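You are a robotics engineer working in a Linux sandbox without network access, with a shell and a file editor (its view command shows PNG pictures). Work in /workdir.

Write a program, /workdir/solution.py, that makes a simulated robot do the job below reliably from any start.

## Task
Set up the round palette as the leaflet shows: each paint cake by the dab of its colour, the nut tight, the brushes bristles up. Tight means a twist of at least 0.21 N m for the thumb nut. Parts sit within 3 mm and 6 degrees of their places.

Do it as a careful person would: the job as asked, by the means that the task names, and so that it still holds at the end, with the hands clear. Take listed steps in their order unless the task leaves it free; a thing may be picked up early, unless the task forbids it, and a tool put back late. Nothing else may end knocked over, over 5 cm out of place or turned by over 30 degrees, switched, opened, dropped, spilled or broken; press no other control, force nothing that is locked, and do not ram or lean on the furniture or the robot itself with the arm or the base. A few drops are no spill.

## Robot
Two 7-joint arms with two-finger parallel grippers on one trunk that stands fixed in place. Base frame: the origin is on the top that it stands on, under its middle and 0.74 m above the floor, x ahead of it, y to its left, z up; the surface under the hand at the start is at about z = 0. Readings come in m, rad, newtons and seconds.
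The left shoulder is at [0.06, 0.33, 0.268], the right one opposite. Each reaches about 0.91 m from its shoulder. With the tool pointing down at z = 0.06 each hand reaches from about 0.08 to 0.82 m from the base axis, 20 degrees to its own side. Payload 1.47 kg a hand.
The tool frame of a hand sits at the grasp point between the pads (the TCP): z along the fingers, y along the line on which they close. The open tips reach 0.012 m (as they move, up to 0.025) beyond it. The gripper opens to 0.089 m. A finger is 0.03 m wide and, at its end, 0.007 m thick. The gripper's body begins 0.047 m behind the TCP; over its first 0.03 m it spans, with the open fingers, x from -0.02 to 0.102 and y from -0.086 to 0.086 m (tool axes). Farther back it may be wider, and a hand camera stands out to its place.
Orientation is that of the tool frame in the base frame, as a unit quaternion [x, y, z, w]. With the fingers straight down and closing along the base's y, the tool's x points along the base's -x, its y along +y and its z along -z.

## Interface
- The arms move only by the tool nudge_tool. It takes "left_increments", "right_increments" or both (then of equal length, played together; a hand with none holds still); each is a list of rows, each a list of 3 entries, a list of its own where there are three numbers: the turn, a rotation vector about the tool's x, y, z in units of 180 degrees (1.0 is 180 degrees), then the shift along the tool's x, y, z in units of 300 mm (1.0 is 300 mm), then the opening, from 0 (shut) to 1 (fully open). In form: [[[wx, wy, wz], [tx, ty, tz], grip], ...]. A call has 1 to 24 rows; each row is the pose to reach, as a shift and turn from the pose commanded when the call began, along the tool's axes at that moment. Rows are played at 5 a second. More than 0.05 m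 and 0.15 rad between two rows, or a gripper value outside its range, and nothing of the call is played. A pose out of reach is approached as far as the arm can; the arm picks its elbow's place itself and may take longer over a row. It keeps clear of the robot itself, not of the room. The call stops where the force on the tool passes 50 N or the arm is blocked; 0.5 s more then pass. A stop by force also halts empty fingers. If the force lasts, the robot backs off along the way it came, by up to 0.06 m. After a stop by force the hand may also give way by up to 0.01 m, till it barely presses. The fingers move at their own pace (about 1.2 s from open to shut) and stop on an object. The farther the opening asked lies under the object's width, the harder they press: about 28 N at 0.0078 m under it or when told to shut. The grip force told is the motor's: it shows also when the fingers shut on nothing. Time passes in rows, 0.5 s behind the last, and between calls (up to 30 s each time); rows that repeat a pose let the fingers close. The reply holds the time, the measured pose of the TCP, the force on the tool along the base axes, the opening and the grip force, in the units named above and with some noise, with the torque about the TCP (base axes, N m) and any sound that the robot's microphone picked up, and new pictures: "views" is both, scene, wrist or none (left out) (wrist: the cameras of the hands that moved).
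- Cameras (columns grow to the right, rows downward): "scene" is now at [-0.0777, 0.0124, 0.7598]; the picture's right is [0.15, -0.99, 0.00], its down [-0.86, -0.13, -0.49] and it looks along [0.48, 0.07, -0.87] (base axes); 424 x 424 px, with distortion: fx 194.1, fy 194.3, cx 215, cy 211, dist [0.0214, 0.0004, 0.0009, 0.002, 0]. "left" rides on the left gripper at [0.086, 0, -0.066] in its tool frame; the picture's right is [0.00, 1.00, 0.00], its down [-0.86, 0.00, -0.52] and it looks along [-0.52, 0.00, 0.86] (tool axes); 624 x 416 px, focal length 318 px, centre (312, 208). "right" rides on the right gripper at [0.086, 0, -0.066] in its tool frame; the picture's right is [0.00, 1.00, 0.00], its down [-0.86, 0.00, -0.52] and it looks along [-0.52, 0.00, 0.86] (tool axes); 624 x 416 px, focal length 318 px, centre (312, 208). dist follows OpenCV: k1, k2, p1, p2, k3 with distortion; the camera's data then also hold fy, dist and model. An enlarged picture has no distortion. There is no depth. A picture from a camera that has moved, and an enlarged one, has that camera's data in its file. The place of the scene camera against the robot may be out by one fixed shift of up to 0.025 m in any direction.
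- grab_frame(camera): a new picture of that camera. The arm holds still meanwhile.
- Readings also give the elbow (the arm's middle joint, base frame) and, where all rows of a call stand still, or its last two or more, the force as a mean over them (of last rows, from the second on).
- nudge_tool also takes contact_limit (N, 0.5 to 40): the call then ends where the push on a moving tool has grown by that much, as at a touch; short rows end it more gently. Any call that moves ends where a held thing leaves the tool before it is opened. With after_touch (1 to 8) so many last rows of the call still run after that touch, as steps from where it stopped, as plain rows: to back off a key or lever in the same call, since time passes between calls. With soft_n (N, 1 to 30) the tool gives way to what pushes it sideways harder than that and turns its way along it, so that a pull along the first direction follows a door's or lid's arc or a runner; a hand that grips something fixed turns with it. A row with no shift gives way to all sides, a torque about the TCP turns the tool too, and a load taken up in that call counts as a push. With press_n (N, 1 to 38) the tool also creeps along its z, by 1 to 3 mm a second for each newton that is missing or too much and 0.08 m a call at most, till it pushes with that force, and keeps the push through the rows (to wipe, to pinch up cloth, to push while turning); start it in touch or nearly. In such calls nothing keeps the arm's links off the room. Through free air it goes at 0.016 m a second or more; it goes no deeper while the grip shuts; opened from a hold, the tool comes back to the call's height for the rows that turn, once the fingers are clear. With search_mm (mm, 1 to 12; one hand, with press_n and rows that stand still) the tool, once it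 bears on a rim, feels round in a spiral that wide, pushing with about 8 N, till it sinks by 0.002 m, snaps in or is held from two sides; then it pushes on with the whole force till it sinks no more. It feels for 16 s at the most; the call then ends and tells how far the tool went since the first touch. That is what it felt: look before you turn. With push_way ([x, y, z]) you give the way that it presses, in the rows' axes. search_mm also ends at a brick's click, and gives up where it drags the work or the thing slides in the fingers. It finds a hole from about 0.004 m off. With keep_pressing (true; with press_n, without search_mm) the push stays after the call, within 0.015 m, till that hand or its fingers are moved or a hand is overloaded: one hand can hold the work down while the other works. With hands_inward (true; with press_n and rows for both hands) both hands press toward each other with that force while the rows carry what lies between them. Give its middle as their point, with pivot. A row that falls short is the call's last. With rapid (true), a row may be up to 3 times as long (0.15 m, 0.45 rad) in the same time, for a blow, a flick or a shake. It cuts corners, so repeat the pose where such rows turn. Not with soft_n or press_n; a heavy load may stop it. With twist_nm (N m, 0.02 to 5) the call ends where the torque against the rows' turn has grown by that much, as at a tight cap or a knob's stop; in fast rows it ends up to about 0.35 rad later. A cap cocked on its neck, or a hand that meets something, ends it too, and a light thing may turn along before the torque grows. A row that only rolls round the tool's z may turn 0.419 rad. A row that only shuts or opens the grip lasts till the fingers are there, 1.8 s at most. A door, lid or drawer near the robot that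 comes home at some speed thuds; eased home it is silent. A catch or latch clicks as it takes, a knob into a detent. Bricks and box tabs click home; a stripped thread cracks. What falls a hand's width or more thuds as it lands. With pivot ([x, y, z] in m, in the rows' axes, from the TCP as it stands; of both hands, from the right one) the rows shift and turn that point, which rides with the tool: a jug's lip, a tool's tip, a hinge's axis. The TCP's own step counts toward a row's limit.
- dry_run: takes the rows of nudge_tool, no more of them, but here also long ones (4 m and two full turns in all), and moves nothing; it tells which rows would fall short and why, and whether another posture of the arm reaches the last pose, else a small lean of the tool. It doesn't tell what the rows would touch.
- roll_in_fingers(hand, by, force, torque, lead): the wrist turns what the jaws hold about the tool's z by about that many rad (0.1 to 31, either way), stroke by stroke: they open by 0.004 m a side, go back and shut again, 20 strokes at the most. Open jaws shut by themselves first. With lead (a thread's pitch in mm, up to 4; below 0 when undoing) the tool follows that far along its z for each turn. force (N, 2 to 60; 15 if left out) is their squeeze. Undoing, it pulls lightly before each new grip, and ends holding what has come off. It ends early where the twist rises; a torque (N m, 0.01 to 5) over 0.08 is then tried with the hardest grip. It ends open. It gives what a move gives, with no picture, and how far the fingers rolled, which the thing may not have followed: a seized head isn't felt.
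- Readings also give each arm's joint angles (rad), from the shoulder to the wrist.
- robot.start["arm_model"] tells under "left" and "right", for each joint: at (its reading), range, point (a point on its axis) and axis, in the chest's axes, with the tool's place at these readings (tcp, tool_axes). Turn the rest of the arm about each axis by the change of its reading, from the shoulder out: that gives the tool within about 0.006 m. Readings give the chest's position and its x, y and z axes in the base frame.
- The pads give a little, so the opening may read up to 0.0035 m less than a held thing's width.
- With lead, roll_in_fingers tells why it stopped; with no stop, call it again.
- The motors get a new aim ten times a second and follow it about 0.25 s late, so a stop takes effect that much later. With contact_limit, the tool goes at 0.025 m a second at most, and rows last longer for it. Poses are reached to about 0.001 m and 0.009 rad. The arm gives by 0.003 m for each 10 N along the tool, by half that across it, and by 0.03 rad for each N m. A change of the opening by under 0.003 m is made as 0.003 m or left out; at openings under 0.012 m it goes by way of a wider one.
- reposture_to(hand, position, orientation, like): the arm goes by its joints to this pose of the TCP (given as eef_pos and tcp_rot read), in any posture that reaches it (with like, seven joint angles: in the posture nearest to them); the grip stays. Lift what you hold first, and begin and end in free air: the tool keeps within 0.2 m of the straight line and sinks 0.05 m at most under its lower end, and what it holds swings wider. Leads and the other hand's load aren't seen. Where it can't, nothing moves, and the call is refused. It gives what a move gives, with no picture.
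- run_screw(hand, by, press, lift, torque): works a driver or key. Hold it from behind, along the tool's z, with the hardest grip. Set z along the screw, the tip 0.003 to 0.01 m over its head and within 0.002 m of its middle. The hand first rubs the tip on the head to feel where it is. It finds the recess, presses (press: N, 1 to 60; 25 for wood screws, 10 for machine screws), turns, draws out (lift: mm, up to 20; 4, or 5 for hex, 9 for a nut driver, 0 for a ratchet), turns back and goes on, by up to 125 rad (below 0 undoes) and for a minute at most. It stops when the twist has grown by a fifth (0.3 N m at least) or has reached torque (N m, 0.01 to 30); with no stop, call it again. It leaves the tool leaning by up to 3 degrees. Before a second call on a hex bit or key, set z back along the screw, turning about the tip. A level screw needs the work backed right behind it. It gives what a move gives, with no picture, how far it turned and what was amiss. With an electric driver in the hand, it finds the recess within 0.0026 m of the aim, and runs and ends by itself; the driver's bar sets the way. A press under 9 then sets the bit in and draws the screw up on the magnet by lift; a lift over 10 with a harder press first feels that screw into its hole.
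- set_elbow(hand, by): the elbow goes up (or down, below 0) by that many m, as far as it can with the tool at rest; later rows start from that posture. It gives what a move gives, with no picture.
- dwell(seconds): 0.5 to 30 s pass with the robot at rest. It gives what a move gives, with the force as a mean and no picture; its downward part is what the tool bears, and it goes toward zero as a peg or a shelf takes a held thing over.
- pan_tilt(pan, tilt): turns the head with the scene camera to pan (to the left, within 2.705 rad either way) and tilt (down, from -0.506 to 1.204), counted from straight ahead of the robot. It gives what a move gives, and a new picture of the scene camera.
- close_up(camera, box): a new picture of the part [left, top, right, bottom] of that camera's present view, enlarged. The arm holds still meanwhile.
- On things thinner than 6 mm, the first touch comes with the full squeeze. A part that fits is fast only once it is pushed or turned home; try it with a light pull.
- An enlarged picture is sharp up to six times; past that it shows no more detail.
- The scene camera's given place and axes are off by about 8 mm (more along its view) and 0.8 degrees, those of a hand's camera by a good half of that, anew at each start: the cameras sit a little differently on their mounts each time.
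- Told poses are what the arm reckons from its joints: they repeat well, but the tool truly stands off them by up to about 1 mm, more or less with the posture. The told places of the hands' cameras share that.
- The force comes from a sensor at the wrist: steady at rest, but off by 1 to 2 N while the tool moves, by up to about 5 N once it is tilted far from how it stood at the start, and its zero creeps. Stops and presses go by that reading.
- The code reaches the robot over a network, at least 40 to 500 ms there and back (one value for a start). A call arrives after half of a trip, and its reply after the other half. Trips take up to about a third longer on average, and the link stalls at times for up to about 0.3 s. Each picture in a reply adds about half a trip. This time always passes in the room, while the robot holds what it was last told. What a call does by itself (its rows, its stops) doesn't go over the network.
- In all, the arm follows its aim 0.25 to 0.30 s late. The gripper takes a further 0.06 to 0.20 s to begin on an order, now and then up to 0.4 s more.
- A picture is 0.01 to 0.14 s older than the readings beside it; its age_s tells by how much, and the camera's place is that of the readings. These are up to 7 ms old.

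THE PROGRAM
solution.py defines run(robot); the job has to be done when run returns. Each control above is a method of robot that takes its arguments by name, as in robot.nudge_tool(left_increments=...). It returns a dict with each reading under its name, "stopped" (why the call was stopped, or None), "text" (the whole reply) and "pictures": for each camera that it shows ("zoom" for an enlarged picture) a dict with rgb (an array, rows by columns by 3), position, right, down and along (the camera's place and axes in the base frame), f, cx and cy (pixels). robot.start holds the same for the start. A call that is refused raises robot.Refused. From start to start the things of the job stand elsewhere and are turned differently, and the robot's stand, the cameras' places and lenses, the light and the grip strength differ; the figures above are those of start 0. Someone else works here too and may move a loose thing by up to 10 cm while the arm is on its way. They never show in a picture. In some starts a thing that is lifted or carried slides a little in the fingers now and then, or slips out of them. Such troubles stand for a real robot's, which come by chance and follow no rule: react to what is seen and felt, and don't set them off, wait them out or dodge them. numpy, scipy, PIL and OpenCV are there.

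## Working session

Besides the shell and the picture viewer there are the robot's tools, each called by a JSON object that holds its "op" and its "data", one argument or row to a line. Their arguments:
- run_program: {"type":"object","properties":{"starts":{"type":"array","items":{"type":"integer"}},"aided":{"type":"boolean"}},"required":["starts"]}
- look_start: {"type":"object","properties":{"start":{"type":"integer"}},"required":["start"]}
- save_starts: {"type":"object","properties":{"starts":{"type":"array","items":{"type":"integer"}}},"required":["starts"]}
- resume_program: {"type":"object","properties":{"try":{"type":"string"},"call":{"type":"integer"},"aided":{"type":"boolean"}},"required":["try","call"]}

Start 0 reads:
time_s: 0.0
left_eef_pos: [0.3985, 0.2362, 0.2976]
left_tcp_rot: [-0.001, 1.0, 0.001, 0.0]
left_wrist_force: [0.0, 0.0, 0.0]
left_wrist_torque: [0.0, 0.0, 0.0]
left_width: 0.0888
left_gripper_force: 0.1
left_joint angles: [1.321, -0.686, -0.785, 2.234, -0.469, 1.449, -2.416]
left_elbow: [0.0571, 0.491, 0.518]
right_eef_pos: [0.3749, -0.1137, 0.3607]
right_tcp_rot: [0.001, 1.0, 0.0, 0.001]
right_wrist_force: [0.0, 0.0, 0.0]
right_wrist_torque: [0.0, 0.0, 0.0]
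right_width: 0.0888
right_gripper_force: 0.1
right_joint angles: [0.93, -0.335, -0.267, 1.984, -0.087, 1.48, -2.454]
right_elbow: [0.042, -0.377, 0.561]
chest position: [0.0001, -0.0, 0.2679]
chest axes: [[1.0, -0.0004, 0.0], [0.0004, 1.0, 0.0], [0.0, 0.0, 1.0]]
head pan, tilt: [0.148, 1.059]
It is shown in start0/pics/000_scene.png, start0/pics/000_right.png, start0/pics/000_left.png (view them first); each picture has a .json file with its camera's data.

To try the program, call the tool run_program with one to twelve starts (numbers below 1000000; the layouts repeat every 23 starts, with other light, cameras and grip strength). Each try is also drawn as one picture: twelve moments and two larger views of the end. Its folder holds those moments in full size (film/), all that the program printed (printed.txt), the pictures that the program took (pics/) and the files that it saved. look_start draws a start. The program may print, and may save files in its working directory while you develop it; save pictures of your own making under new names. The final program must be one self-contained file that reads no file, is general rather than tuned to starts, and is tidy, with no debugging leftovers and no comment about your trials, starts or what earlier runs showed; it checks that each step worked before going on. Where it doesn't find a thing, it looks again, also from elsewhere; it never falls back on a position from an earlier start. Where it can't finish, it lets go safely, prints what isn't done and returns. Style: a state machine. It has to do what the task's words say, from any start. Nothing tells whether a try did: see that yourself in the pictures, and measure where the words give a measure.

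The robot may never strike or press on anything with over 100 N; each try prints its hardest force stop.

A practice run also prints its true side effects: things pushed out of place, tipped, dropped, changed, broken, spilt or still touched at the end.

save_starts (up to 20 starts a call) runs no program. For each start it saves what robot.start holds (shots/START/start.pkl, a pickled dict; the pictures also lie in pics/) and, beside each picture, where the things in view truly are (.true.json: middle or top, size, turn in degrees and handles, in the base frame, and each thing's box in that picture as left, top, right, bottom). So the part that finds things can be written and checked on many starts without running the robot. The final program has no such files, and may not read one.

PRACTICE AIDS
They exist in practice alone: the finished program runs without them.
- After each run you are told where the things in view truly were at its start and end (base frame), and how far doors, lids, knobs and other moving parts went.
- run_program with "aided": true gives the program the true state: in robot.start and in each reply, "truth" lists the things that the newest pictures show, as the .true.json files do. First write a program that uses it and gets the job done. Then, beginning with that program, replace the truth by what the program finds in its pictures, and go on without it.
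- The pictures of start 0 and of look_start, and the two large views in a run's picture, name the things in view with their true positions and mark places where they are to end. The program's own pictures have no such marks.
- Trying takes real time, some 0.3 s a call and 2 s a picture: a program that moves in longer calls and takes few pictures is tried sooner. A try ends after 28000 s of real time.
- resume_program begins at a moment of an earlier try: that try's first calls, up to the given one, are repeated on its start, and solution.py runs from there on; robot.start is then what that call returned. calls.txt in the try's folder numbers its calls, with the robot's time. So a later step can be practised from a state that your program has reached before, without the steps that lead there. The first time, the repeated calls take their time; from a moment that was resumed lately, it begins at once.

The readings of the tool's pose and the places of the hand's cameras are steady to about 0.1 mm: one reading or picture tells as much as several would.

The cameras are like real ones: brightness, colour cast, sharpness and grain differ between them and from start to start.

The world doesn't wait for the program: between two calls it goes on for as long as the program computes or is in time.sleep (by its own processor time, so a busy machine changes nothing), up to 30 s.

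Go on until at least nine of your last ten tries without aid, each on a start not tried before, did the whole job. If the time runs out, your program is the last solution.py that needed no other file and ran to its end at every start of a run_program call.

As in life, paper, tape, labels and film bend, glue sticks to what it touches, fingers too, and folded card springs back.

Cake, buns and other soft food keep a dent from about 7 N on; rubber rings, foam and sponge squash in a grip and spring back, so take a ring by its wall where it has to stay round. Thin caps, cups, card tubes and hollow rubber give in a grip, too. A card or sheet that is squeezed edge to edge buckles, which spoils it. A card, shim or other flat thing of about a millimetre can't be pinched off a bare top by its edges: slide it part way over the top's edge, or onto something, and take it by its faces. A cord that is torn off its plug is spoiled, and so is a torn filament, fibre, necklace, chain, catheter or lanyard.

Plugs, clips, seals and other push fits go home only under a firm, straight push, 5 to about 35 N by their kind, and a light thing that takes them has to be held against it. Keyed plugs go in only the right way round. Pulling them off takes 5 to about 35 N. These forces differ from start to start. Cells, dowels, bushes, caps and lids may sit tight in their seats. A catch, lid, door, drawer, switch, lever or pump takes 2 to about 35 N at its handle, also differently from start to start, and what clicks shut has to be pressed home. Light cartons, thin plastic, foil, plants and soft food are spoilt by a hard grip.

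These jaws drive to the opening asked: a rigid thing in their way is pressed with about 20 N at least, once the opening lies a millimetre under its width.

```bash
cd /workdir; ls -laR . | head -50; cat start0/pics/*.json; nproc; free -g; python3 -V
```

```text
.:
total 16
drwxr-xr-x  4 agent agent 4096 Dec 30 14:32 .
drwxr-xr-x 22 root  root  4096 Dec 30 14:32 ..
drwxr-xr-x  2 agent agent 4096 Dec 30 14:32 pics
drwxr-xr-x  3 agent agent 4096 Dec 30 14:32 start0

./pics:
total 8
drwxr-xr-x 2 agent agent 4096 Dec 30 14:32 .
drwxr-xr-x 4 agent agent 4096 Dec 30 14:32 ..

./start0:
total 12
drwxr-xr-x 3 agent agent 4096 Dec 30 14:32 .
drwxr-xr-x 4 agent agent 4096 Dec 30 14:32 ..
drwxr-xr-x 2 agent agent 4096 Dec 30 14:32 pics

./start0/pics:
total 988
drwxr-xr-x 2 agent agent   4096 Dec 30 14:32 .
drwxr-xr-x 3 agent agent   4096 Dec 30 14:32 ..
-rw-r--r-- 1 agent agent    196 Jan  1  1970 000_left.json
-rw-r--r-- 1 agent agent 365287 Jan  1  1970 000_left.png
-rw-r--r-- 1 agent agent    190 Jan  1  1970 000_right.json
-rw-r--r-- 1 agent agent 358593 Jan  1  1970 000_right.png
-rw-r--r-- 1 agent agent    275 Jan  1  1970 000_scene.json
-rw-r--r-- 1 agent agent 259964 Jan  1  1970 000_scene.png
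{"position": [0.3119, 0.2363, 0.3644], "right": [-0.0013, 1.0, 0.0038], "down": [0.8561, -0.0008, 0.5167], "along": [0.5167, 0.0039, -0.8561], "f": 317.6, "cx": 312.0, "cy": 208.0, "age_s": 0.122}{"position": [0.2889, -0.113, 0.4268], "right": [0.0027, 1.0, 0.002], "down": [0.8553, -0.0033, 0.518], "along": [0.518, 0.0004, -0.8553], "f": 317.6, "cx": 312.0, "cy": 208.0, "age_s": 0.1}{"position": [-0.0777, 0.0124, 0.7598], "right": [0.1473, -0.9891, 0.0], "down": [-0.8627, -0.1285, -0.4892], "along": [0.4838, 0.0721, -0.8722], "f": 194.1, "cx": 215.0, "cy": 211.0, "fy": 194.3, "dist": [0.0214, 0.0004, 0.0009, 0.002, 0], "model": "radial", "age_s": 0.109}2
               total        used        free      shared  buff/cache   available
Mem:               3           0           3           0           0           3
Swap:              0           0           0
Python 3.13.15
```

View /workdir/start0/pics/000_scene.png

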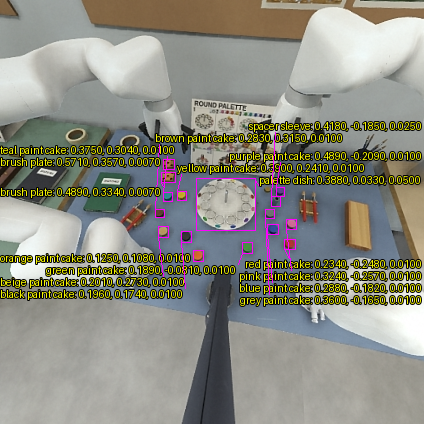

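View /workdir/start0/pics/000_right.png

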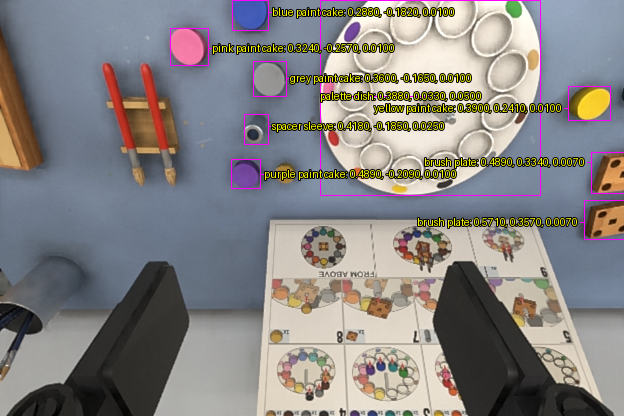

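View /workdir/start0/pics/000_left.png

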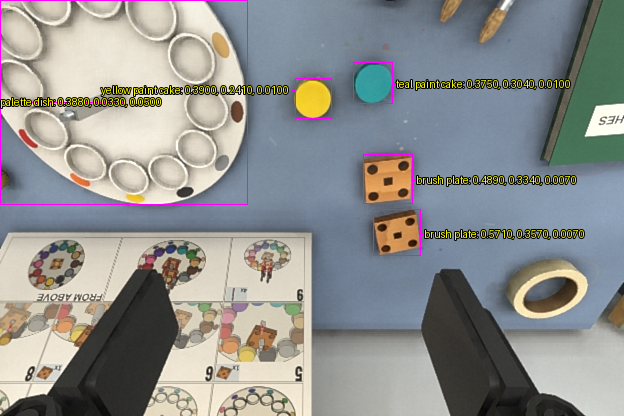

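{"op": "save_starts", "data": {
  "starts": [0,1,2,3,4,5,6,7,8,9,10,11]
}}

```text
shots/0: start.pkl, pics/000_scene.true.json, pics/000_right.true.json, pics/000_left.true.json
shots/1: start.pkl, pics/000_scene.true.json, pics/000_right.true.json, pics/000_left.true.json
shots/2: start.pkl, pics/000_scene.true.json, pics/000_right.true.json, pics/000_left.true.json
shots/3: start.pkl, pics/000_scene.true.json, pics/000_right.true.json, pics/000_left.true.json
shots/4: start.pkl, pics/000_scene.true.json, pics/000_right.true.json, pics/000_left.true.json
shots/5: start.pkl, pics/000_scene.true.json, pics/000_right.true.json, pics/000_left.true.json
shots/6: start.pkl, pics/000_scene.true.json, pics/000_right.true.json, pics/000_left.true.json
shots/7: start.pkl, pics/000_scene.true.json, pics/000_right.true.json, pics/000_left.true.json
shots/8: start.pkl, pics/000_scene.true.json, pics/000_right.true.json, pics/000_left.true.json
shots/9: start.pkl, pics/000_scene.true.json, pics/000_right.true.json, pics/000_left.true.json
shots/10: start.pkl, pics/000_scene.true.json, pics/000_right.true.json, pics/000_left.true.json
shots/11: start.pkl, pics/000_scene.true.json, pics/000_right.true.json, pics/000_left.true.json
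```

{"op": "look_start", "data": {
  "start": 1
}}

```text
time_s: 0.0
left_eef_pos: [0.3264, 0.2161, 0.3837]
left_tcp_rot: [0.0, 1.0, 0.0, 0.0]
left_wrist_force: [0.0, 0.0, 0.0]
left_wrist_torque: [0.0, 0.0, 0.0]
left_width: 0.0887
left_gripper_force: 0.1
left_joint angles: [1.101, -0.705, -0.428, 2.126, -0.274, 1.67, -2.402]
left_elbow: [0.0099, 0.4771, 0.522]
right_eef_pos: [0.4447, -0.1281, 0.2879]
right_tcp_rot: [0.0, 1.0, 0.0, 0.0]
right_wrist_force: [0.0, 0.0, 0.0]
right_wrist_torque: [0.0, 0.0, 0.0]
right_width: 0.0887
right_gripper_force: 0.0
right_joint angles: [0.808, -0.155, -0.304, 2.03, -0.049, 1.26, -2.618]
right_elbow: [0.074, -0.3379, 0.5651]
chest position: [-0.0, 0.0001, 0.2679]
chest axes: [[1.0, 0.0, 0.0], [0.0, 1.0, 0.0], [0.0, 0.0, 1.0]]
head pan, tilt: [0.178, 1.126]
pictures: runs/002_start1/pics/000_scene.png, runs/002_start1/pics/000_right.png, runs/002_start1/pics/000_left.png
```

```bash
cd /workdir; cat shots/0/pics/000_scene.true.json; echo; cat shots/0/pics/000_right.true.json; echo; python3 -c "
import pickle
d=pickle.load(open('shots/0/start.pkl','rb'))
for k,v in d.items():
    if k=='pictures':
        for c,p in v.items(): print(c,{a:(b if a!='rgb' else b.shape) for a,b in p.items()})
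    else: print(k,':',v)
"; pip list 2>/dev/null
```

```text
{"time_s": 0.0, "things": [{"name": "palette dish", "centre": [0.388, 0.033, 0.05], "size": [0.272, 0.272, 0.1], "yaw": -98.0, "tilt": 0, "foot_top_z": [0.0, 0.1], "box": [196, 178, 255, 230]}, {"name": "yellow paint cake", "centre": [0.39, 0.241, 0.01], "size": [0.038, 0.038, 0.019], "yaw": 20.0, "tilt": 0, "foot_top_z": [0.0, 0.019], "box": [177, 191, 186, 200]}, {"name": "orange paint cake", "centre": [0.125, 0.108, 0.01], "size": [0.038, 0.038, 0.019], "yaw": -143.0, "tilt": 0, "foot_top_z": [0.0, 0.019], "box": [193, 250, 203, 261]}, {"name": "red paint cake", "centre": [0.234, -0.248, 0.01], "size": [0.038, 0.038, 0.019], "yaw": 59.0, "tilt": 0, "foot_top_z": [0.0, 0.019], "box": [284, 239, 295, 249]}, {"name": "pink paint cake", "centre": [0.324, -0.257, 0.01], "size": [0.038, 0.038, 0.019], "yaw": -90.0, "tilt": 0, "foot_top_z": [0.0, 0.019], "box": [286, 219, 296, 229]}, {"name": "purple paint cake", "centre": [0.489, -0.209, 0.01], "size": [0.038, 0.038, 0.019], "yaw": -101.0, "tilt": 0, "foot_top_z": [0.0, 0.019], "box": [276, 187, 284, 196]}, {"name": "blue paint cake", "centre": [0.288, -0.182, 0.01], "size": [0.038, 0.038, 0.019], "yaw": -101.0, "tilt": 0, "foot_top_z": [0.0, 0.019], "box": [267, 224, 278, 234]}, {"name": "teal paint cake", "centre": [0.375, 0.304, 0.01], "size": [0.038, 0.038, 0.019], "yaw": 174.0, "tilt": 0, "foot_top_z": [0.0, 0.019], "box": [163, 192, 172, 201]}, {"name": "green paint cake", "centre": [0.189, -0.081, 0.01], "size": [0.038, 0.038, 0.019], "yaw": -164.0, "tilt": 0, "foot_top_z": [0.0, 0.019], "box": [242, 242, 252, 253]}, {"name": "beige paint cake", "centre": [0.201, 0.273, 0.01], "size": [0.038, 0.038, 0.019], "yaw": -155.0, "tilt": 0, "foot_top_z": [0.0, 0.019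], "box": [158, 226, 168, 237]}, {"name": "brown paint cake", "centre": [0.283, 0.315, 0.01], "size": [0.038, 0.038, 0.019], "yaw": -99.0, "tilt": 0, "foot_top_z": [0.0, 0.019], "box": [155, 209, 164, 217]}, {"name": "grey paint cake", "centre": [0.36, -0.165, 0.01], "size": [0.038, 0.038, 0.019], "yaw": -113.0, "tilt": 0, "foot_top_z": [0.0, 0.019], "box": [265, 209, 274, 218]}, {"name": "black paint cake", "centre": [0.196, 0.174, 0.01], "size": [0.038, 0.038, 0.019], "yaw": -94.0, "tilt": 0, "foot_top_z": [0.0, 0.019], "box": [181, 231, 191, 242]}, {"name": "brush plate", "centre": [0.571, 0.357, 0.007], "size": [0.056, 0.056, 0.014], "yaw": -165.0, "tilt": 0, "foot_top_z": [0.0, 0.014], "box": [163, 159, 174, 169]}, {"name": "brush plate", "centre": [0.489, 0.334, 0.007], "size": [0.056, 0.056, 0.014], "yaw": -82.0, "tilt": 0, "foot_top_z": [0.0, 0.014], "box": [161, 172, 175, 182]}, {"name": "spacer sleeve", "centre": [0.418, -0.185, 0.025], "size": [0.023, 0.023, 0.05], "yaw": 86.0, "tilt": 0, "foot_top_z": [0.0, 0.05], "box": [271, 196, 280, 206]}]}
{"time_s": 0.0, "things": [{"name": "palette dish", "centre": [0.388, 0.033, 0.05], "size": [0.272, 0.272, 0.1], "yaw": -98.0, "tilt": 0, "foot_top_z": [0.0, 0.1], "box": [320, 0, 540, 195]}, {"name": "yellow paint cake", "centre": [0.39, 0.241, 0.01], "size": [0.038, 0.038, 0.019], "yaw": 20.0, "tilt": 0, "foot_top_z": [0.0, 0.019], "box": [568, 86, 610, 120]}, {"name": "orange paint cake", "centre": [0.125, 0.108, 0.01], "size": [0.038, 0.038, 0.019], "yaw": -143.0, "tilt": 0, "foot_top_z": [0.0, 0.019]}, {"name": "red paint cake", "centre": [0.234, -0.248, 0.01], "size": [0.038, 0.038, 0.019], "yaw": 59.0, "tilt": 0, "foot_top_z": [0.0, 0.019]}, {"name": "pink paint cake", "centre": [0.324, -0.257, 0.01], "size": [0.038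, 0.038, 0.019], "yaw": -90.0, "tilt": 0, "foot_top_z": [0.0, 0.019], "box": [170, 28, 208, 65]}, {"name": "purple paint cake", "centre": [0.489, -0.209, 0.01], "size": [0.038, 0.038, 0.019], "yaw": -101.0, "tilt": 0, "foot_top_z": [0.0, 0.019], "box": [231, 159, 260, 188]}, {"name": "blue paint cake", "centre": [0.288, -0.182, 0.01], "size": [0.038, 0.038, 0.019], "yaw": -101.0, "tilt": 0, "foot_top_z": [0.0, 0.019], "box": [232, 0, 268, 30]}, {"name": "teal paint cake", "centre": [0.375, 0.304, 0.01], "size": [0.038, 0.038, 0.019], "yaw": 174.0, "tilt": 0, "foot_top_z": [0.0, 0.019]}, {"name": "green paint cake", "centre": [0.189, -0.081, 0.01], "size": [0.038, 0.038, 0.019], "yaw": -164.0, "tilt": 0, "foot_top_z": [0.0, 0.019]}, {"name": "beige paint cake", "centre": [0.201, 0.273, 0.01], "size": [0.038, 0.038, 0.019], "yaw": -155.0, "tilt": 0, "foot_top_z": [0.0, 0.019]}, {"name": "brown paint cake", "centre": [0.283, 0.315, 0.01], "size": [0.038, 0.038, 0.019], "yaw": -99.0, "tilt": 0, "foot_top_z": [0.0, 0.019]}, {"name": "grey paint cake", "centre": [0.36, -0.165, 0.01], "size": [0.038, 0.038, 0.019], "yaw": -113.0, "tilt": 0, "foot_top_z": [0.0, 0.019], "box": [253, 61, 286, 96]}, {"name": "black paint cake", "centre": [0.196, 0.174, 0.01], "size": [0.038, 0.038, 0.019], "yaw": -94.0, "tilt": 0, "foot_top_z": [0.0, 0.019]}, {"name": "brush plate", "centre": [0.571, 0.357, 0.007], "size": [0.056, 0.056, 0.014], "yaw": -165.0, "tilt": 0, "foot_top_z": [0.0, 0.014], "box": [584, 200, 624, 239]}, {"name": "brush plate", "centre": [0.489, 0.334, 0.007], "size": [0.056, 0.056, 0.014], "yaw": -82.0, "tilt": 0, "foot_top_z": [0.0, 0.014], "box": [591, 152, 624, 193]}, {"name": "spacer sleeve", "centre": [0.418, -0.185, 0.025], "size": [0.023, 0.023, 0.05], "yaw": 86.0, "tilt":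 0, "foot_top_z": [0.0, 0.05], "box": [244, 114, 268, 144]}]}
stopped : None
text : time_s: 0.0
left_eef_pos: [0.3985, 0.2362, 0.2976]
left_tcp_rot: [-0.001, 1.0, 0.001, 0.0]
left_wrist_force: [0.0, 0.0, 0.0]
left_wrist_torque: [0.0, 0.0, 0.0]
left_width: 0.0888
left_gripper_force: 0.1
left_joint angles: [1.321, -0.686, -0.785, 2.234, -0.469, 1.449, -2.416]
left_elbow: [0.0571, 0.491, 0.518]
right_eef_pos: [0.3749, -0.1137, 0.3607]
right_tcp_rot: [0.001, 1.0, 0.0, 0.001]
right_wrist_force: [0.0, 0.0, 0.0]
right_wrist_torque: [0.0, 0.0, 0.0]
right_width: 0.0888
right_gripper_force: 0.1
right_joint angles: [0.93, -0.335, -0.267, 1.984, -0.087, 1.48, -2.454]
right_elbow: [0.042, -0.377, 0.561]
chest position: [0.0001, -0.0, 0.2679]
chest axes: [[1.0, -0.0004, 0.0], [0.0004, 1.0, 0.0], [0.0, 0.0, 1.0]]
head pan, tilt: [0.148, 1.059]
time_s : 0.0
left_eef_pos : [0.3985, 0.2362, 0.2976]
left_tcp_rot : [-0.001, 1.0, 0.001, 0.0]
left_wrist_force : [0.0, 0.0, 0.0]
left_wrist_torque : [0.0, 0.0, 0.0]
left_width : 0.0888
left_gripper_force : 0.1
left_joint angles : [1.321, -0.686, -0.785, 2.234, -0.469, 1.449, -2.416]
left_elbow : [0.0571, 0.491, 0.518]
right_eef_pos : [0.3749, -0.1137, 0.3607]
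right_tcp_rot : [0.001, 1.0, 0.0, 0.001]
right_wrist_force : [0.0, 0.0, 0.0]
right_wrist_torque : [0.0, 0.0, 0.0]
right_width : 0.0888
right_gripper_force : 0.1
right_joint angles : [0.93, -0.335, -0.267, 1.984, -0.087, 1.48, -2.454]
right_elbow : [0.042, -0.377, 0.561]
chest position : [0.0001, -0.0, 0.2679]
chest axes : [[1.0, -0.0004, 0.0], [0.0004, 1.0, 0.0], [0.0, 0.0, 1.0]]
head pan, tilt : [0.148, 1.059]
scene {'position': array([-0.0777,  0.0124,  0.7598]), 'right': array([ 0.1473, -0.9891,  0.    ]), 'down': array([-0.8627, -0.1285, -0.4892]), 'along': array([ 0.4838,  0.0721, -0.8722]), 'f': 194.1, 'cx': 215.0, 'cy': 211.0, 'fy': 194.3, 'dist': array([0.0214, 0.0004, 0.0009, 0.002 , 0.    ]), 'model': 'radial', 'age_s': 0.109, 'rgb': (424, 424, 3)}
right {'position': array([ 0.2889, -0.113 ,  0.4268]), 'right': array([0.0027, 1.    , 0.002 ]), 'down': array([ 0.8553, -0.0033,  0.518 ]), 'along': array([ 5.180e-01,  4.000e-04, -8.553e-01]), 'f': 317.6, 'cx': 312.0, 'cy': 208.0, 'age_s': 0.1, 'rgb': (416, 624, 3)}
left {'position': array([0.3119, 0.2363, 0.3644]), 'right': array([-0.0013,  1.    ,  0.0038]), 'down': array([ 8.561e-01, -8.000e-04,  5.167e-01]), 'along': array([ 0.5167,  0.0039, -0.8561]), 'f': 317.6, 'cx': 312.0, 'cy': 208.0, 'age_s': 0.122, 'rgb': (416, 624, 3)}
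arm_model : {'left': {'at': [1.32034, -0.68522, -0.78592, 2.23332, -0.46897, 1.44862, -2.41571], 'range': [[-3.05433, 3.05433], [-2.02458, 2.05949], [-3.05433, 3.05433], [-0.05236, 3.15905], [-3.05433, 3.05433], [-1.65806, 3.10669], [-3.05433, 3.05433]], 'point': [[0.06, 0.33, 0.0], [0.06, 0.33, 0.0], [0.0141, 0.5096, 0.2269], [0.0572, 0.491, 0.2504], [0.3415, 0.2865, 0.2766], [0.3415, 0.2865, 0.2766], [0.3983, 0.2364, 0.1795]], 'axis': [[0.0, 0.0, -1.0], [0.9688, 0.2478, 0.0], [0.1568, -0.6131, -0.7743], [0.549, 0.7059, -0.4477], [-0.7438, 0.6569, 0.1237], [0.6621, 0.7494, 0.0009], [0.0008, -0.0019, 1.0]], 'slides': [False, False, False, False, False, False, False], 'tcp': [0.3982, 0.2367, 0.0297], 'tool_axes': [[-1.0, -0.0023, 0.0008], [-0.0023, 1.0, 0.0019], [-0.0008, 0.0019, -1.0]]}, 'right': {'at': [0.93078, -0.33441, -0.26669, 1.98514, -0.08762, 1.47934, -2.45411], 'range': [[-3.05433, 3.05433], [-2.02458, 2.05949], [-3.05433, 3.05433], [-0.05236, 3.15905], [-3.05433, 3.05433], [-1.65806, 3.10669], [-3.05433, 3.05433]], 'point': [[0.06, -0.33, 0.0], [0.06, -0.33, 0.0], [0.0026, -0.4071, 0.2768], [0.0422, -0.377, 0.2934], [0.3158, -0.1617, 0.3393], [0.3158, -0.1617, 0.3393], [0.3748, -0.1136, 0.2424]], 'axis': [[0.0, 0.0, 1.0], [-0.8021, 0.5973, 0.0], [-0.196, -0.2632, 0.9446], [-0.625, 0.7758, 0.0865], [0.7706, 0.6309, -0.0904], [-0.6335, 0.7737, -0.0006], [0.0011, 0.0001, -1.0]], 'slides': [False, False, False, False, False, False, False], 'tcp': [0.3749, -0.1135, 0.0926], 'tool_axes': [[-1.0, 0.0014, -0.0011], [0.0014, 1.0, 0.0001], [0.0011, 0.0001, -1.0]]}}
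```

```bash
cd /workdir; python3 -c "
import cv2,numpy as np
ims=[cv2.imread(f'shots/{i}/pics/000_scene.png') for i in range(12)]
ims=[cv2.resize(i[60:330,20:404],None,fx=1.6,fy=1.6,interpolation=cv2.INTER_CUBIC) for i in ims]
m=np.vstack([np.hstack(ims[r*3:r*3+3]) for r in range(4)])
cv2.imwrite('pics/m.png',m)
"
```

```text
(no output)
```

View /workdir/pics/m.png

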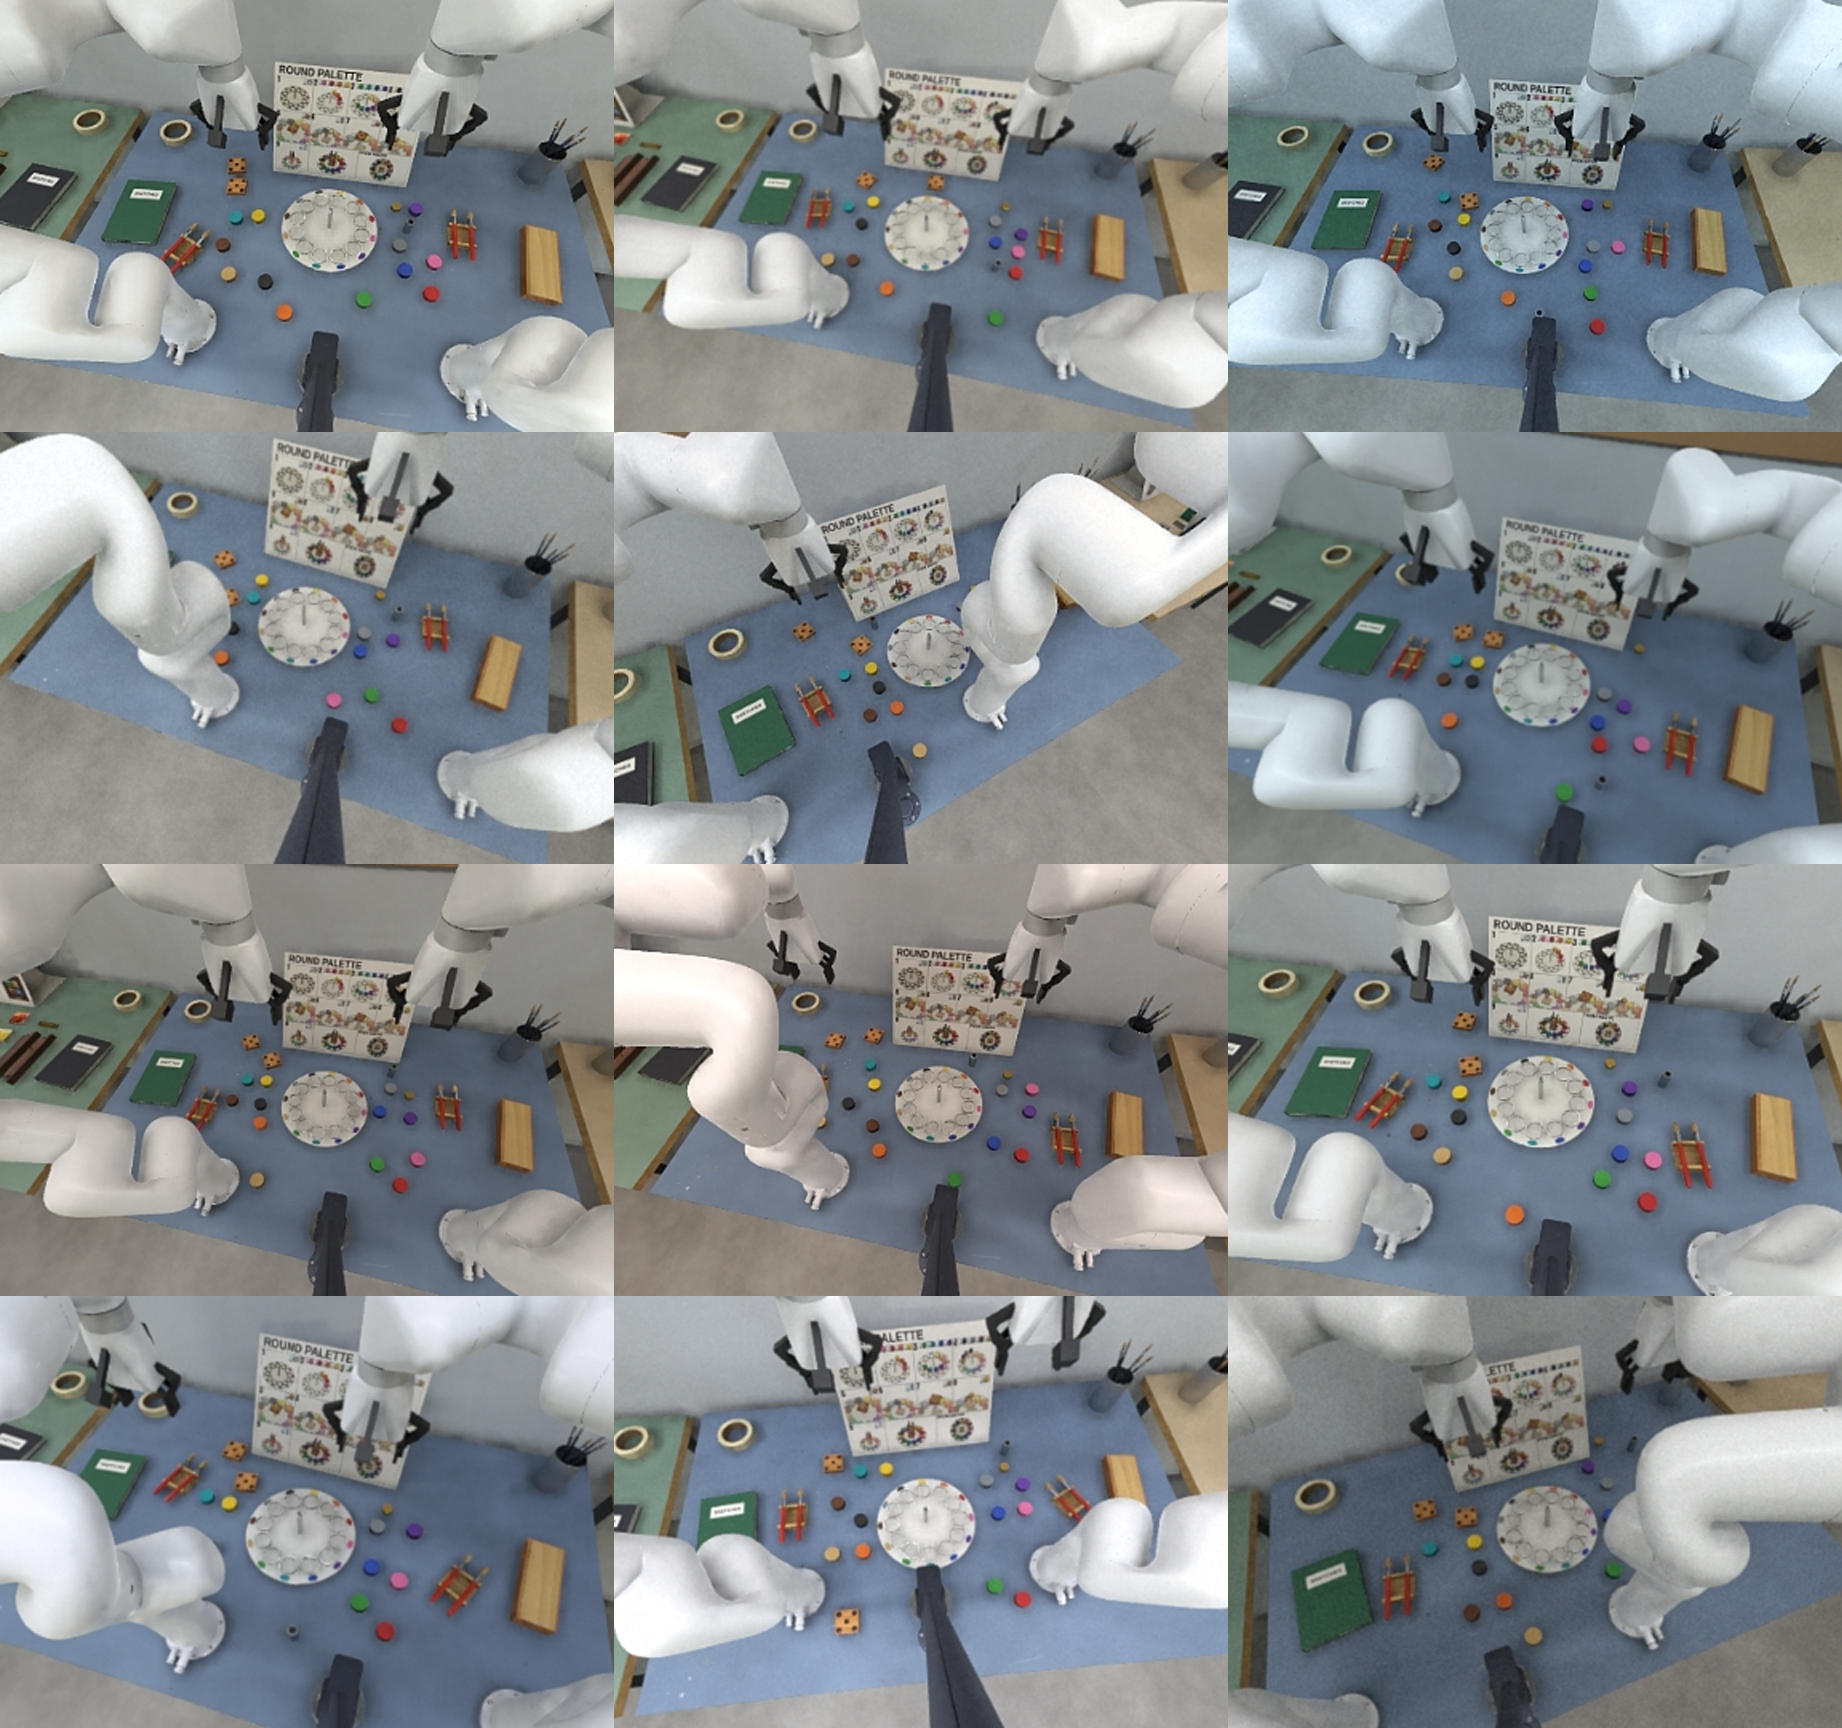

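```bash
cd /workdir; cat > solution.py <<'E'
import numpy as np, json
def run(robot):
    print(json.dumps(robot.start.get('truth'),indent=0))
    r=robot.nudge_tool(left_increments=[[[0,0,0],[0,0.15*k/4,0],1] for k in range(1,5)],right_increments=[[[0,0,0],[0,-0.15*k,0],1] for k in range(1,5)],views='both')
    print(r['text'])
    print(r.keys())
    r=robot.close_up(camera='scene',box=[182,92,292,178])
    print(r['text'])
    r=robot.close_up(camera='scene',box=[185,92,255,135])
    r=robot.close_up(camera='scene',box=[220,95,290,140])
    r=robot.close_up(camera='scene',box=[185,130,255,175])
    r=robot.close_up(camera='scene',box=[220,130,290,175])
    r=robot.close_up(camera='scene',box=[190,170,262,242])
    print({k:v for k,v in r['pictures']['zoom'].items() if k!='rgb'}, r['pictures']['zoom']['rgb'].shape)
E
```

```text
(no output)
```

{"op": "run_program", "data": {
  "starts": [0],
  "aided": true
}}

```text
start 0: the program ran to its end; ended at 4 s after 7 calls; force stops 0; side effects: none; picture: runs/003_start0/film.png
truly, at the start (base frame, m): palette dish middle [0.388, 0.033, 0.05], turned -98.0 degrees; yellow paint cake middle [0.39, 0.241, 0.01], turned 20.0 degrees; orange paint cake middle [0.125, 0.108, 0.01], turned -143.0 degrees; red paint cake middle [0.234, -0.248, 0.01], turned 59.0 degrees; pink paint cake middle [0.324, -0.257, 0.01], turned -90.0 degrees; purple paint cake middle [0.489, -0.209, 0.01], turned -101.0 degrees; blue paint cake middle [0.288, -0.182, 0.01], turned -101.0 degrees; teal paint cake middle [0.375, 0.304, 0.01], turned 174.0 degrees; green paint cake middle [0.189, -0.081, 0.01], turned -164.0 degrees; beige paint cake middle [0.201, 0.273, 0.01], turned -155.0 degrees; brown paint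 cake middle [0.283, 0.315, 0.01], turned -99.0 degrees; grey paint cake middle [0.36, -0.165, 0.01], turned -113.0 degrees; black paint cake middle [0.196, 0.174, 0.01], turned -94.0 degrees; brush plate middle [0.571, 0.357, 0.007], turned -165.0 degrees; brush plate middle [0.489, 0.334, 0.007], turned -82.0 degrees; spacer sleeve middle [0.418, -0.185, 0.025], turned 86.0 degrees
truly, at the end (base frame, m): palette dish middle [0.388, 0.033, 0.05], turned -98.0 degrees; yellow paint cake middle [0.39, 0.241, 0.01], turned 20.0 degrees; orange paint cake middle [0.125, 0.108, 0.01], turned -143.0 degrees; red paint cake middle [0.234, -0.248, 0.01], turned 59.0 degrees; pink paint cake middle [0.324, -0.257, 0.01], turned -90.0 degrees; purple paint cake middle [0.489, -0.209, 0.01], turned -101.0 degrees; blue paint cake middle [0.288, -0.182, 0.01], turned -101.0 degrees; teal paint cake middle [0.375, 0.304, 0.01], turned 174.0 degrees; green paint cake middle [0.189, -0.081, 0.01], turned -164.0 degrees; beige paint cake middle [0.201, 0.273, 0.01], turned -155.0 degrees; brown paint cake middle [0.283, 0.315, 0.01], turned -99.0 degrees; grey paint cake middle [0.36, -0.165, 0.01], turned -113.0 degrees; black paint cake middle [0.196, 0.174, 0.01], turned -94.0 degrees; brush plate middle [0.571, 0.357, 0.007], turned -165.0 degrees; brush plate middle [0.489, 0.334, 0.007], turned -82.0 degrees; spacer sleeve middle [0.418, -0.185, 0.025], turned 86.0 degrees
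,
"foot_top_z": [
0.0,
0.019
]
},
{
"name": "grey paint cake",
"centre": [
0.36,
-0.165,
0.01
],
"size": [
0.038,
0.038,
0.019
],
"yaw": -113.0,
"tilt": 0,
"foot_top_z": [
0.0,
0.019
]
},
{
"name": "black paint cake",
"centre": [
0.196,
0.174,
0.01
],
"size": [
0.038,
0.038,
0.019
],
"yaw": -94.0,
"tilt": 0,
"foot_top_z": [
0.0,
0.019
]
},
{
"name": "brush plate",
"centre": [
0.571,
0.357,
0.007
],
"size": [
0.056,
0.056,
0.014
],
"yaw": -165.0,
"tilt": 0,
"foot_top_z": [
0.0,
0.014
]
},
{
"name": "brush plate",
"centre": [
0.489,
0.334,
0.007
],
"size": [
0.056,
0.056,
0.014
],
"yaw": -82.0,
"tilt": 0,
"foot_top_z": [
0.0,
0.014
]
},
{
"name": "spacer sleeve",
"centre": [
0.418,
-0.185,
0.025
],
"size": [
0.023,
0.023,
0.05
],
"yaw": 86.0,
"tilt": 0,
"foot_top_z": [
0.0,
0.05
]
}
]
time_s: 2.3
left_eef_pos: [0.3976, 0.2815, 0.2975]
left_tcp_rot: [-0.001, 1.0, 0.001, -0.001]
left_wrist_force: [-0.2, -0.1, 0.2]
left_wrist_torque: [0.02, -0.02, 0.01]
left_width: 0.0888
left_gripper_force: 0.1
left_joint angles: [1.244, -0.763, -0.796, 2.253, -0.518, 1.491, -2.484]
left_elbow: [0.0392, 0.508, 0.5052]
right_eef_pos: [0.3752, -0.2926, 0.3605]
right_tcp_rot: [0.001, 1.0, 0.0, 0.001]
right_wrist_force: [-0.1, 0.2, 0.0]
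right_wrist_torque: [-0.02, -0.01, 0.0]
right_width: 0.0888
right_gripper_force: 0.0
right_joint angles: [0.778, -0.621, -0.452, 2.147, -0.257, 1.566, -2.737]
right_elbow: [-0.018, -0.4391, 0.5339]
left joints allow a turn about the tool's z of: [1.396, -6.109]
right joints allow a turn about the tool's z of: [6.283, -1.396]
chest position: [0.0001, -0.0, 0.2679]
chest axes: [[1.0, 0.0, 0.0], [0.0, 1.0, 0.0], [0.0, 0.0, 1.0]]
head pan, tilt: [0.148, 1.059]
dict_keys(['stopped', 'text', 'time_s', 'left_eef_pos', 'left_tcp_rot', 'left_wrist_force', 'left_wrist_torque', 'left_width', 'left_gripper_force', 'left_joint angles', 'left_elbow', 'right_eef_pos', 'right_tcp_rot', 'right_wrist_force', 'right_wrist_torque', 'right_width', 'right_gripper_force', 'right_joint angles', 'right_elbow', "left joints allow a turn about the tool's z of", "right joints allow a turn about the tool's z of", 'chest position', 'chest axes', 'head pan, tilt', 'truth', 'pictures'])
3.87 times; it has an f, cx and cy of its own
{'position': array([-0.0777,  0.0123,  0.7598]), 'right': array([ 0.1477, -0.989 ,  0.    ]), 'down': array([-0.8626, -0.1288, -0.4892]), 'along': array([ 0.4838,  0.0722, -0.8722]), 'f': 1144.6, 'cx': 147.4, 'cy': 241.3, 'age_s': 0.107} (424, 424, 3)
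```

```bash
cd /workdir; ls -R runs/003_start0; cat runs/003_start0/calls.txt; python3 -c "
import cv2,numpy as np,glob
fs=sorted(glob.glob('runs/003_start0/pics/*zoom*.png'))
print(fs)
ims=[cv2.imread(f) for f in fs]
print([i.shape for i in ims])
ims=[cv2.resize(i,None,fx=2,fy=2,interpolation=cv2.INTER_CUBIC) for i in ims]
def pad(i): 
    o=np.zeros((848,848,3),np.uint8); o[:i.shape[0],:i.shape[1]]=i; return o
ims=[pad(i) for i in ims]
m=np.vstack([np.hstack(ims[r*2:r*2+2])[:[680,560,848][r]] for r in range(3)])
cv2.imwrite('pics/m.png',m)
"
```

```text
runs/003_start0:
calls.txt
film
film.png
pics
printed.txt
solution.py

runs/003_start0/film:
00_0s.png
01_0s.png
02_0s.png
03_2s.png
04_2s.png
05_2s.png
06_2s.png
07_2s.png
08_2s.png
09_4s.png
10_4s.png
11_4s.png

runs/003_start0/pics:
000_left.json
000_left.png
000_right.json
000_right.png
000_scene.json
000_scene.png
001_left.json
001_left.png
001_right.json
001_right.png
001_scene.json
001_scene.png
002_zoom.json
002_zoom.png
003_zoom.json
003_zoom.png
004_zoom.json
004_zoom.png
005_zoom.json
005_zoom.png
006_zoom.json
006_zoom.png
007_zoom.json
007_zoom.png
1 2.3 s nudge_tool
2 2.6 s close_up
3 2.8 s close_up
4 3.0 s close_up
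5 3.1 s close_up
6 3.3 s close_up
7 3.5 s close_up
['runs/003_start0/pics/002_zoom.png', 'runs/003_start0/pics/003_zoom.png', 'runs/003_start0/pics/004_zoom.png', 'runs/003_start0/pics/005_zoom.png', 'runs/003_start0/pics/006_zoom.png', 'runs/003_start0/pics/007_zoom.png']
[(424, 424, 3), (424, 424, 3), (424, 424, 3), (424, 424, 3), (424, 424, 3), (424, 424, 3)]
```

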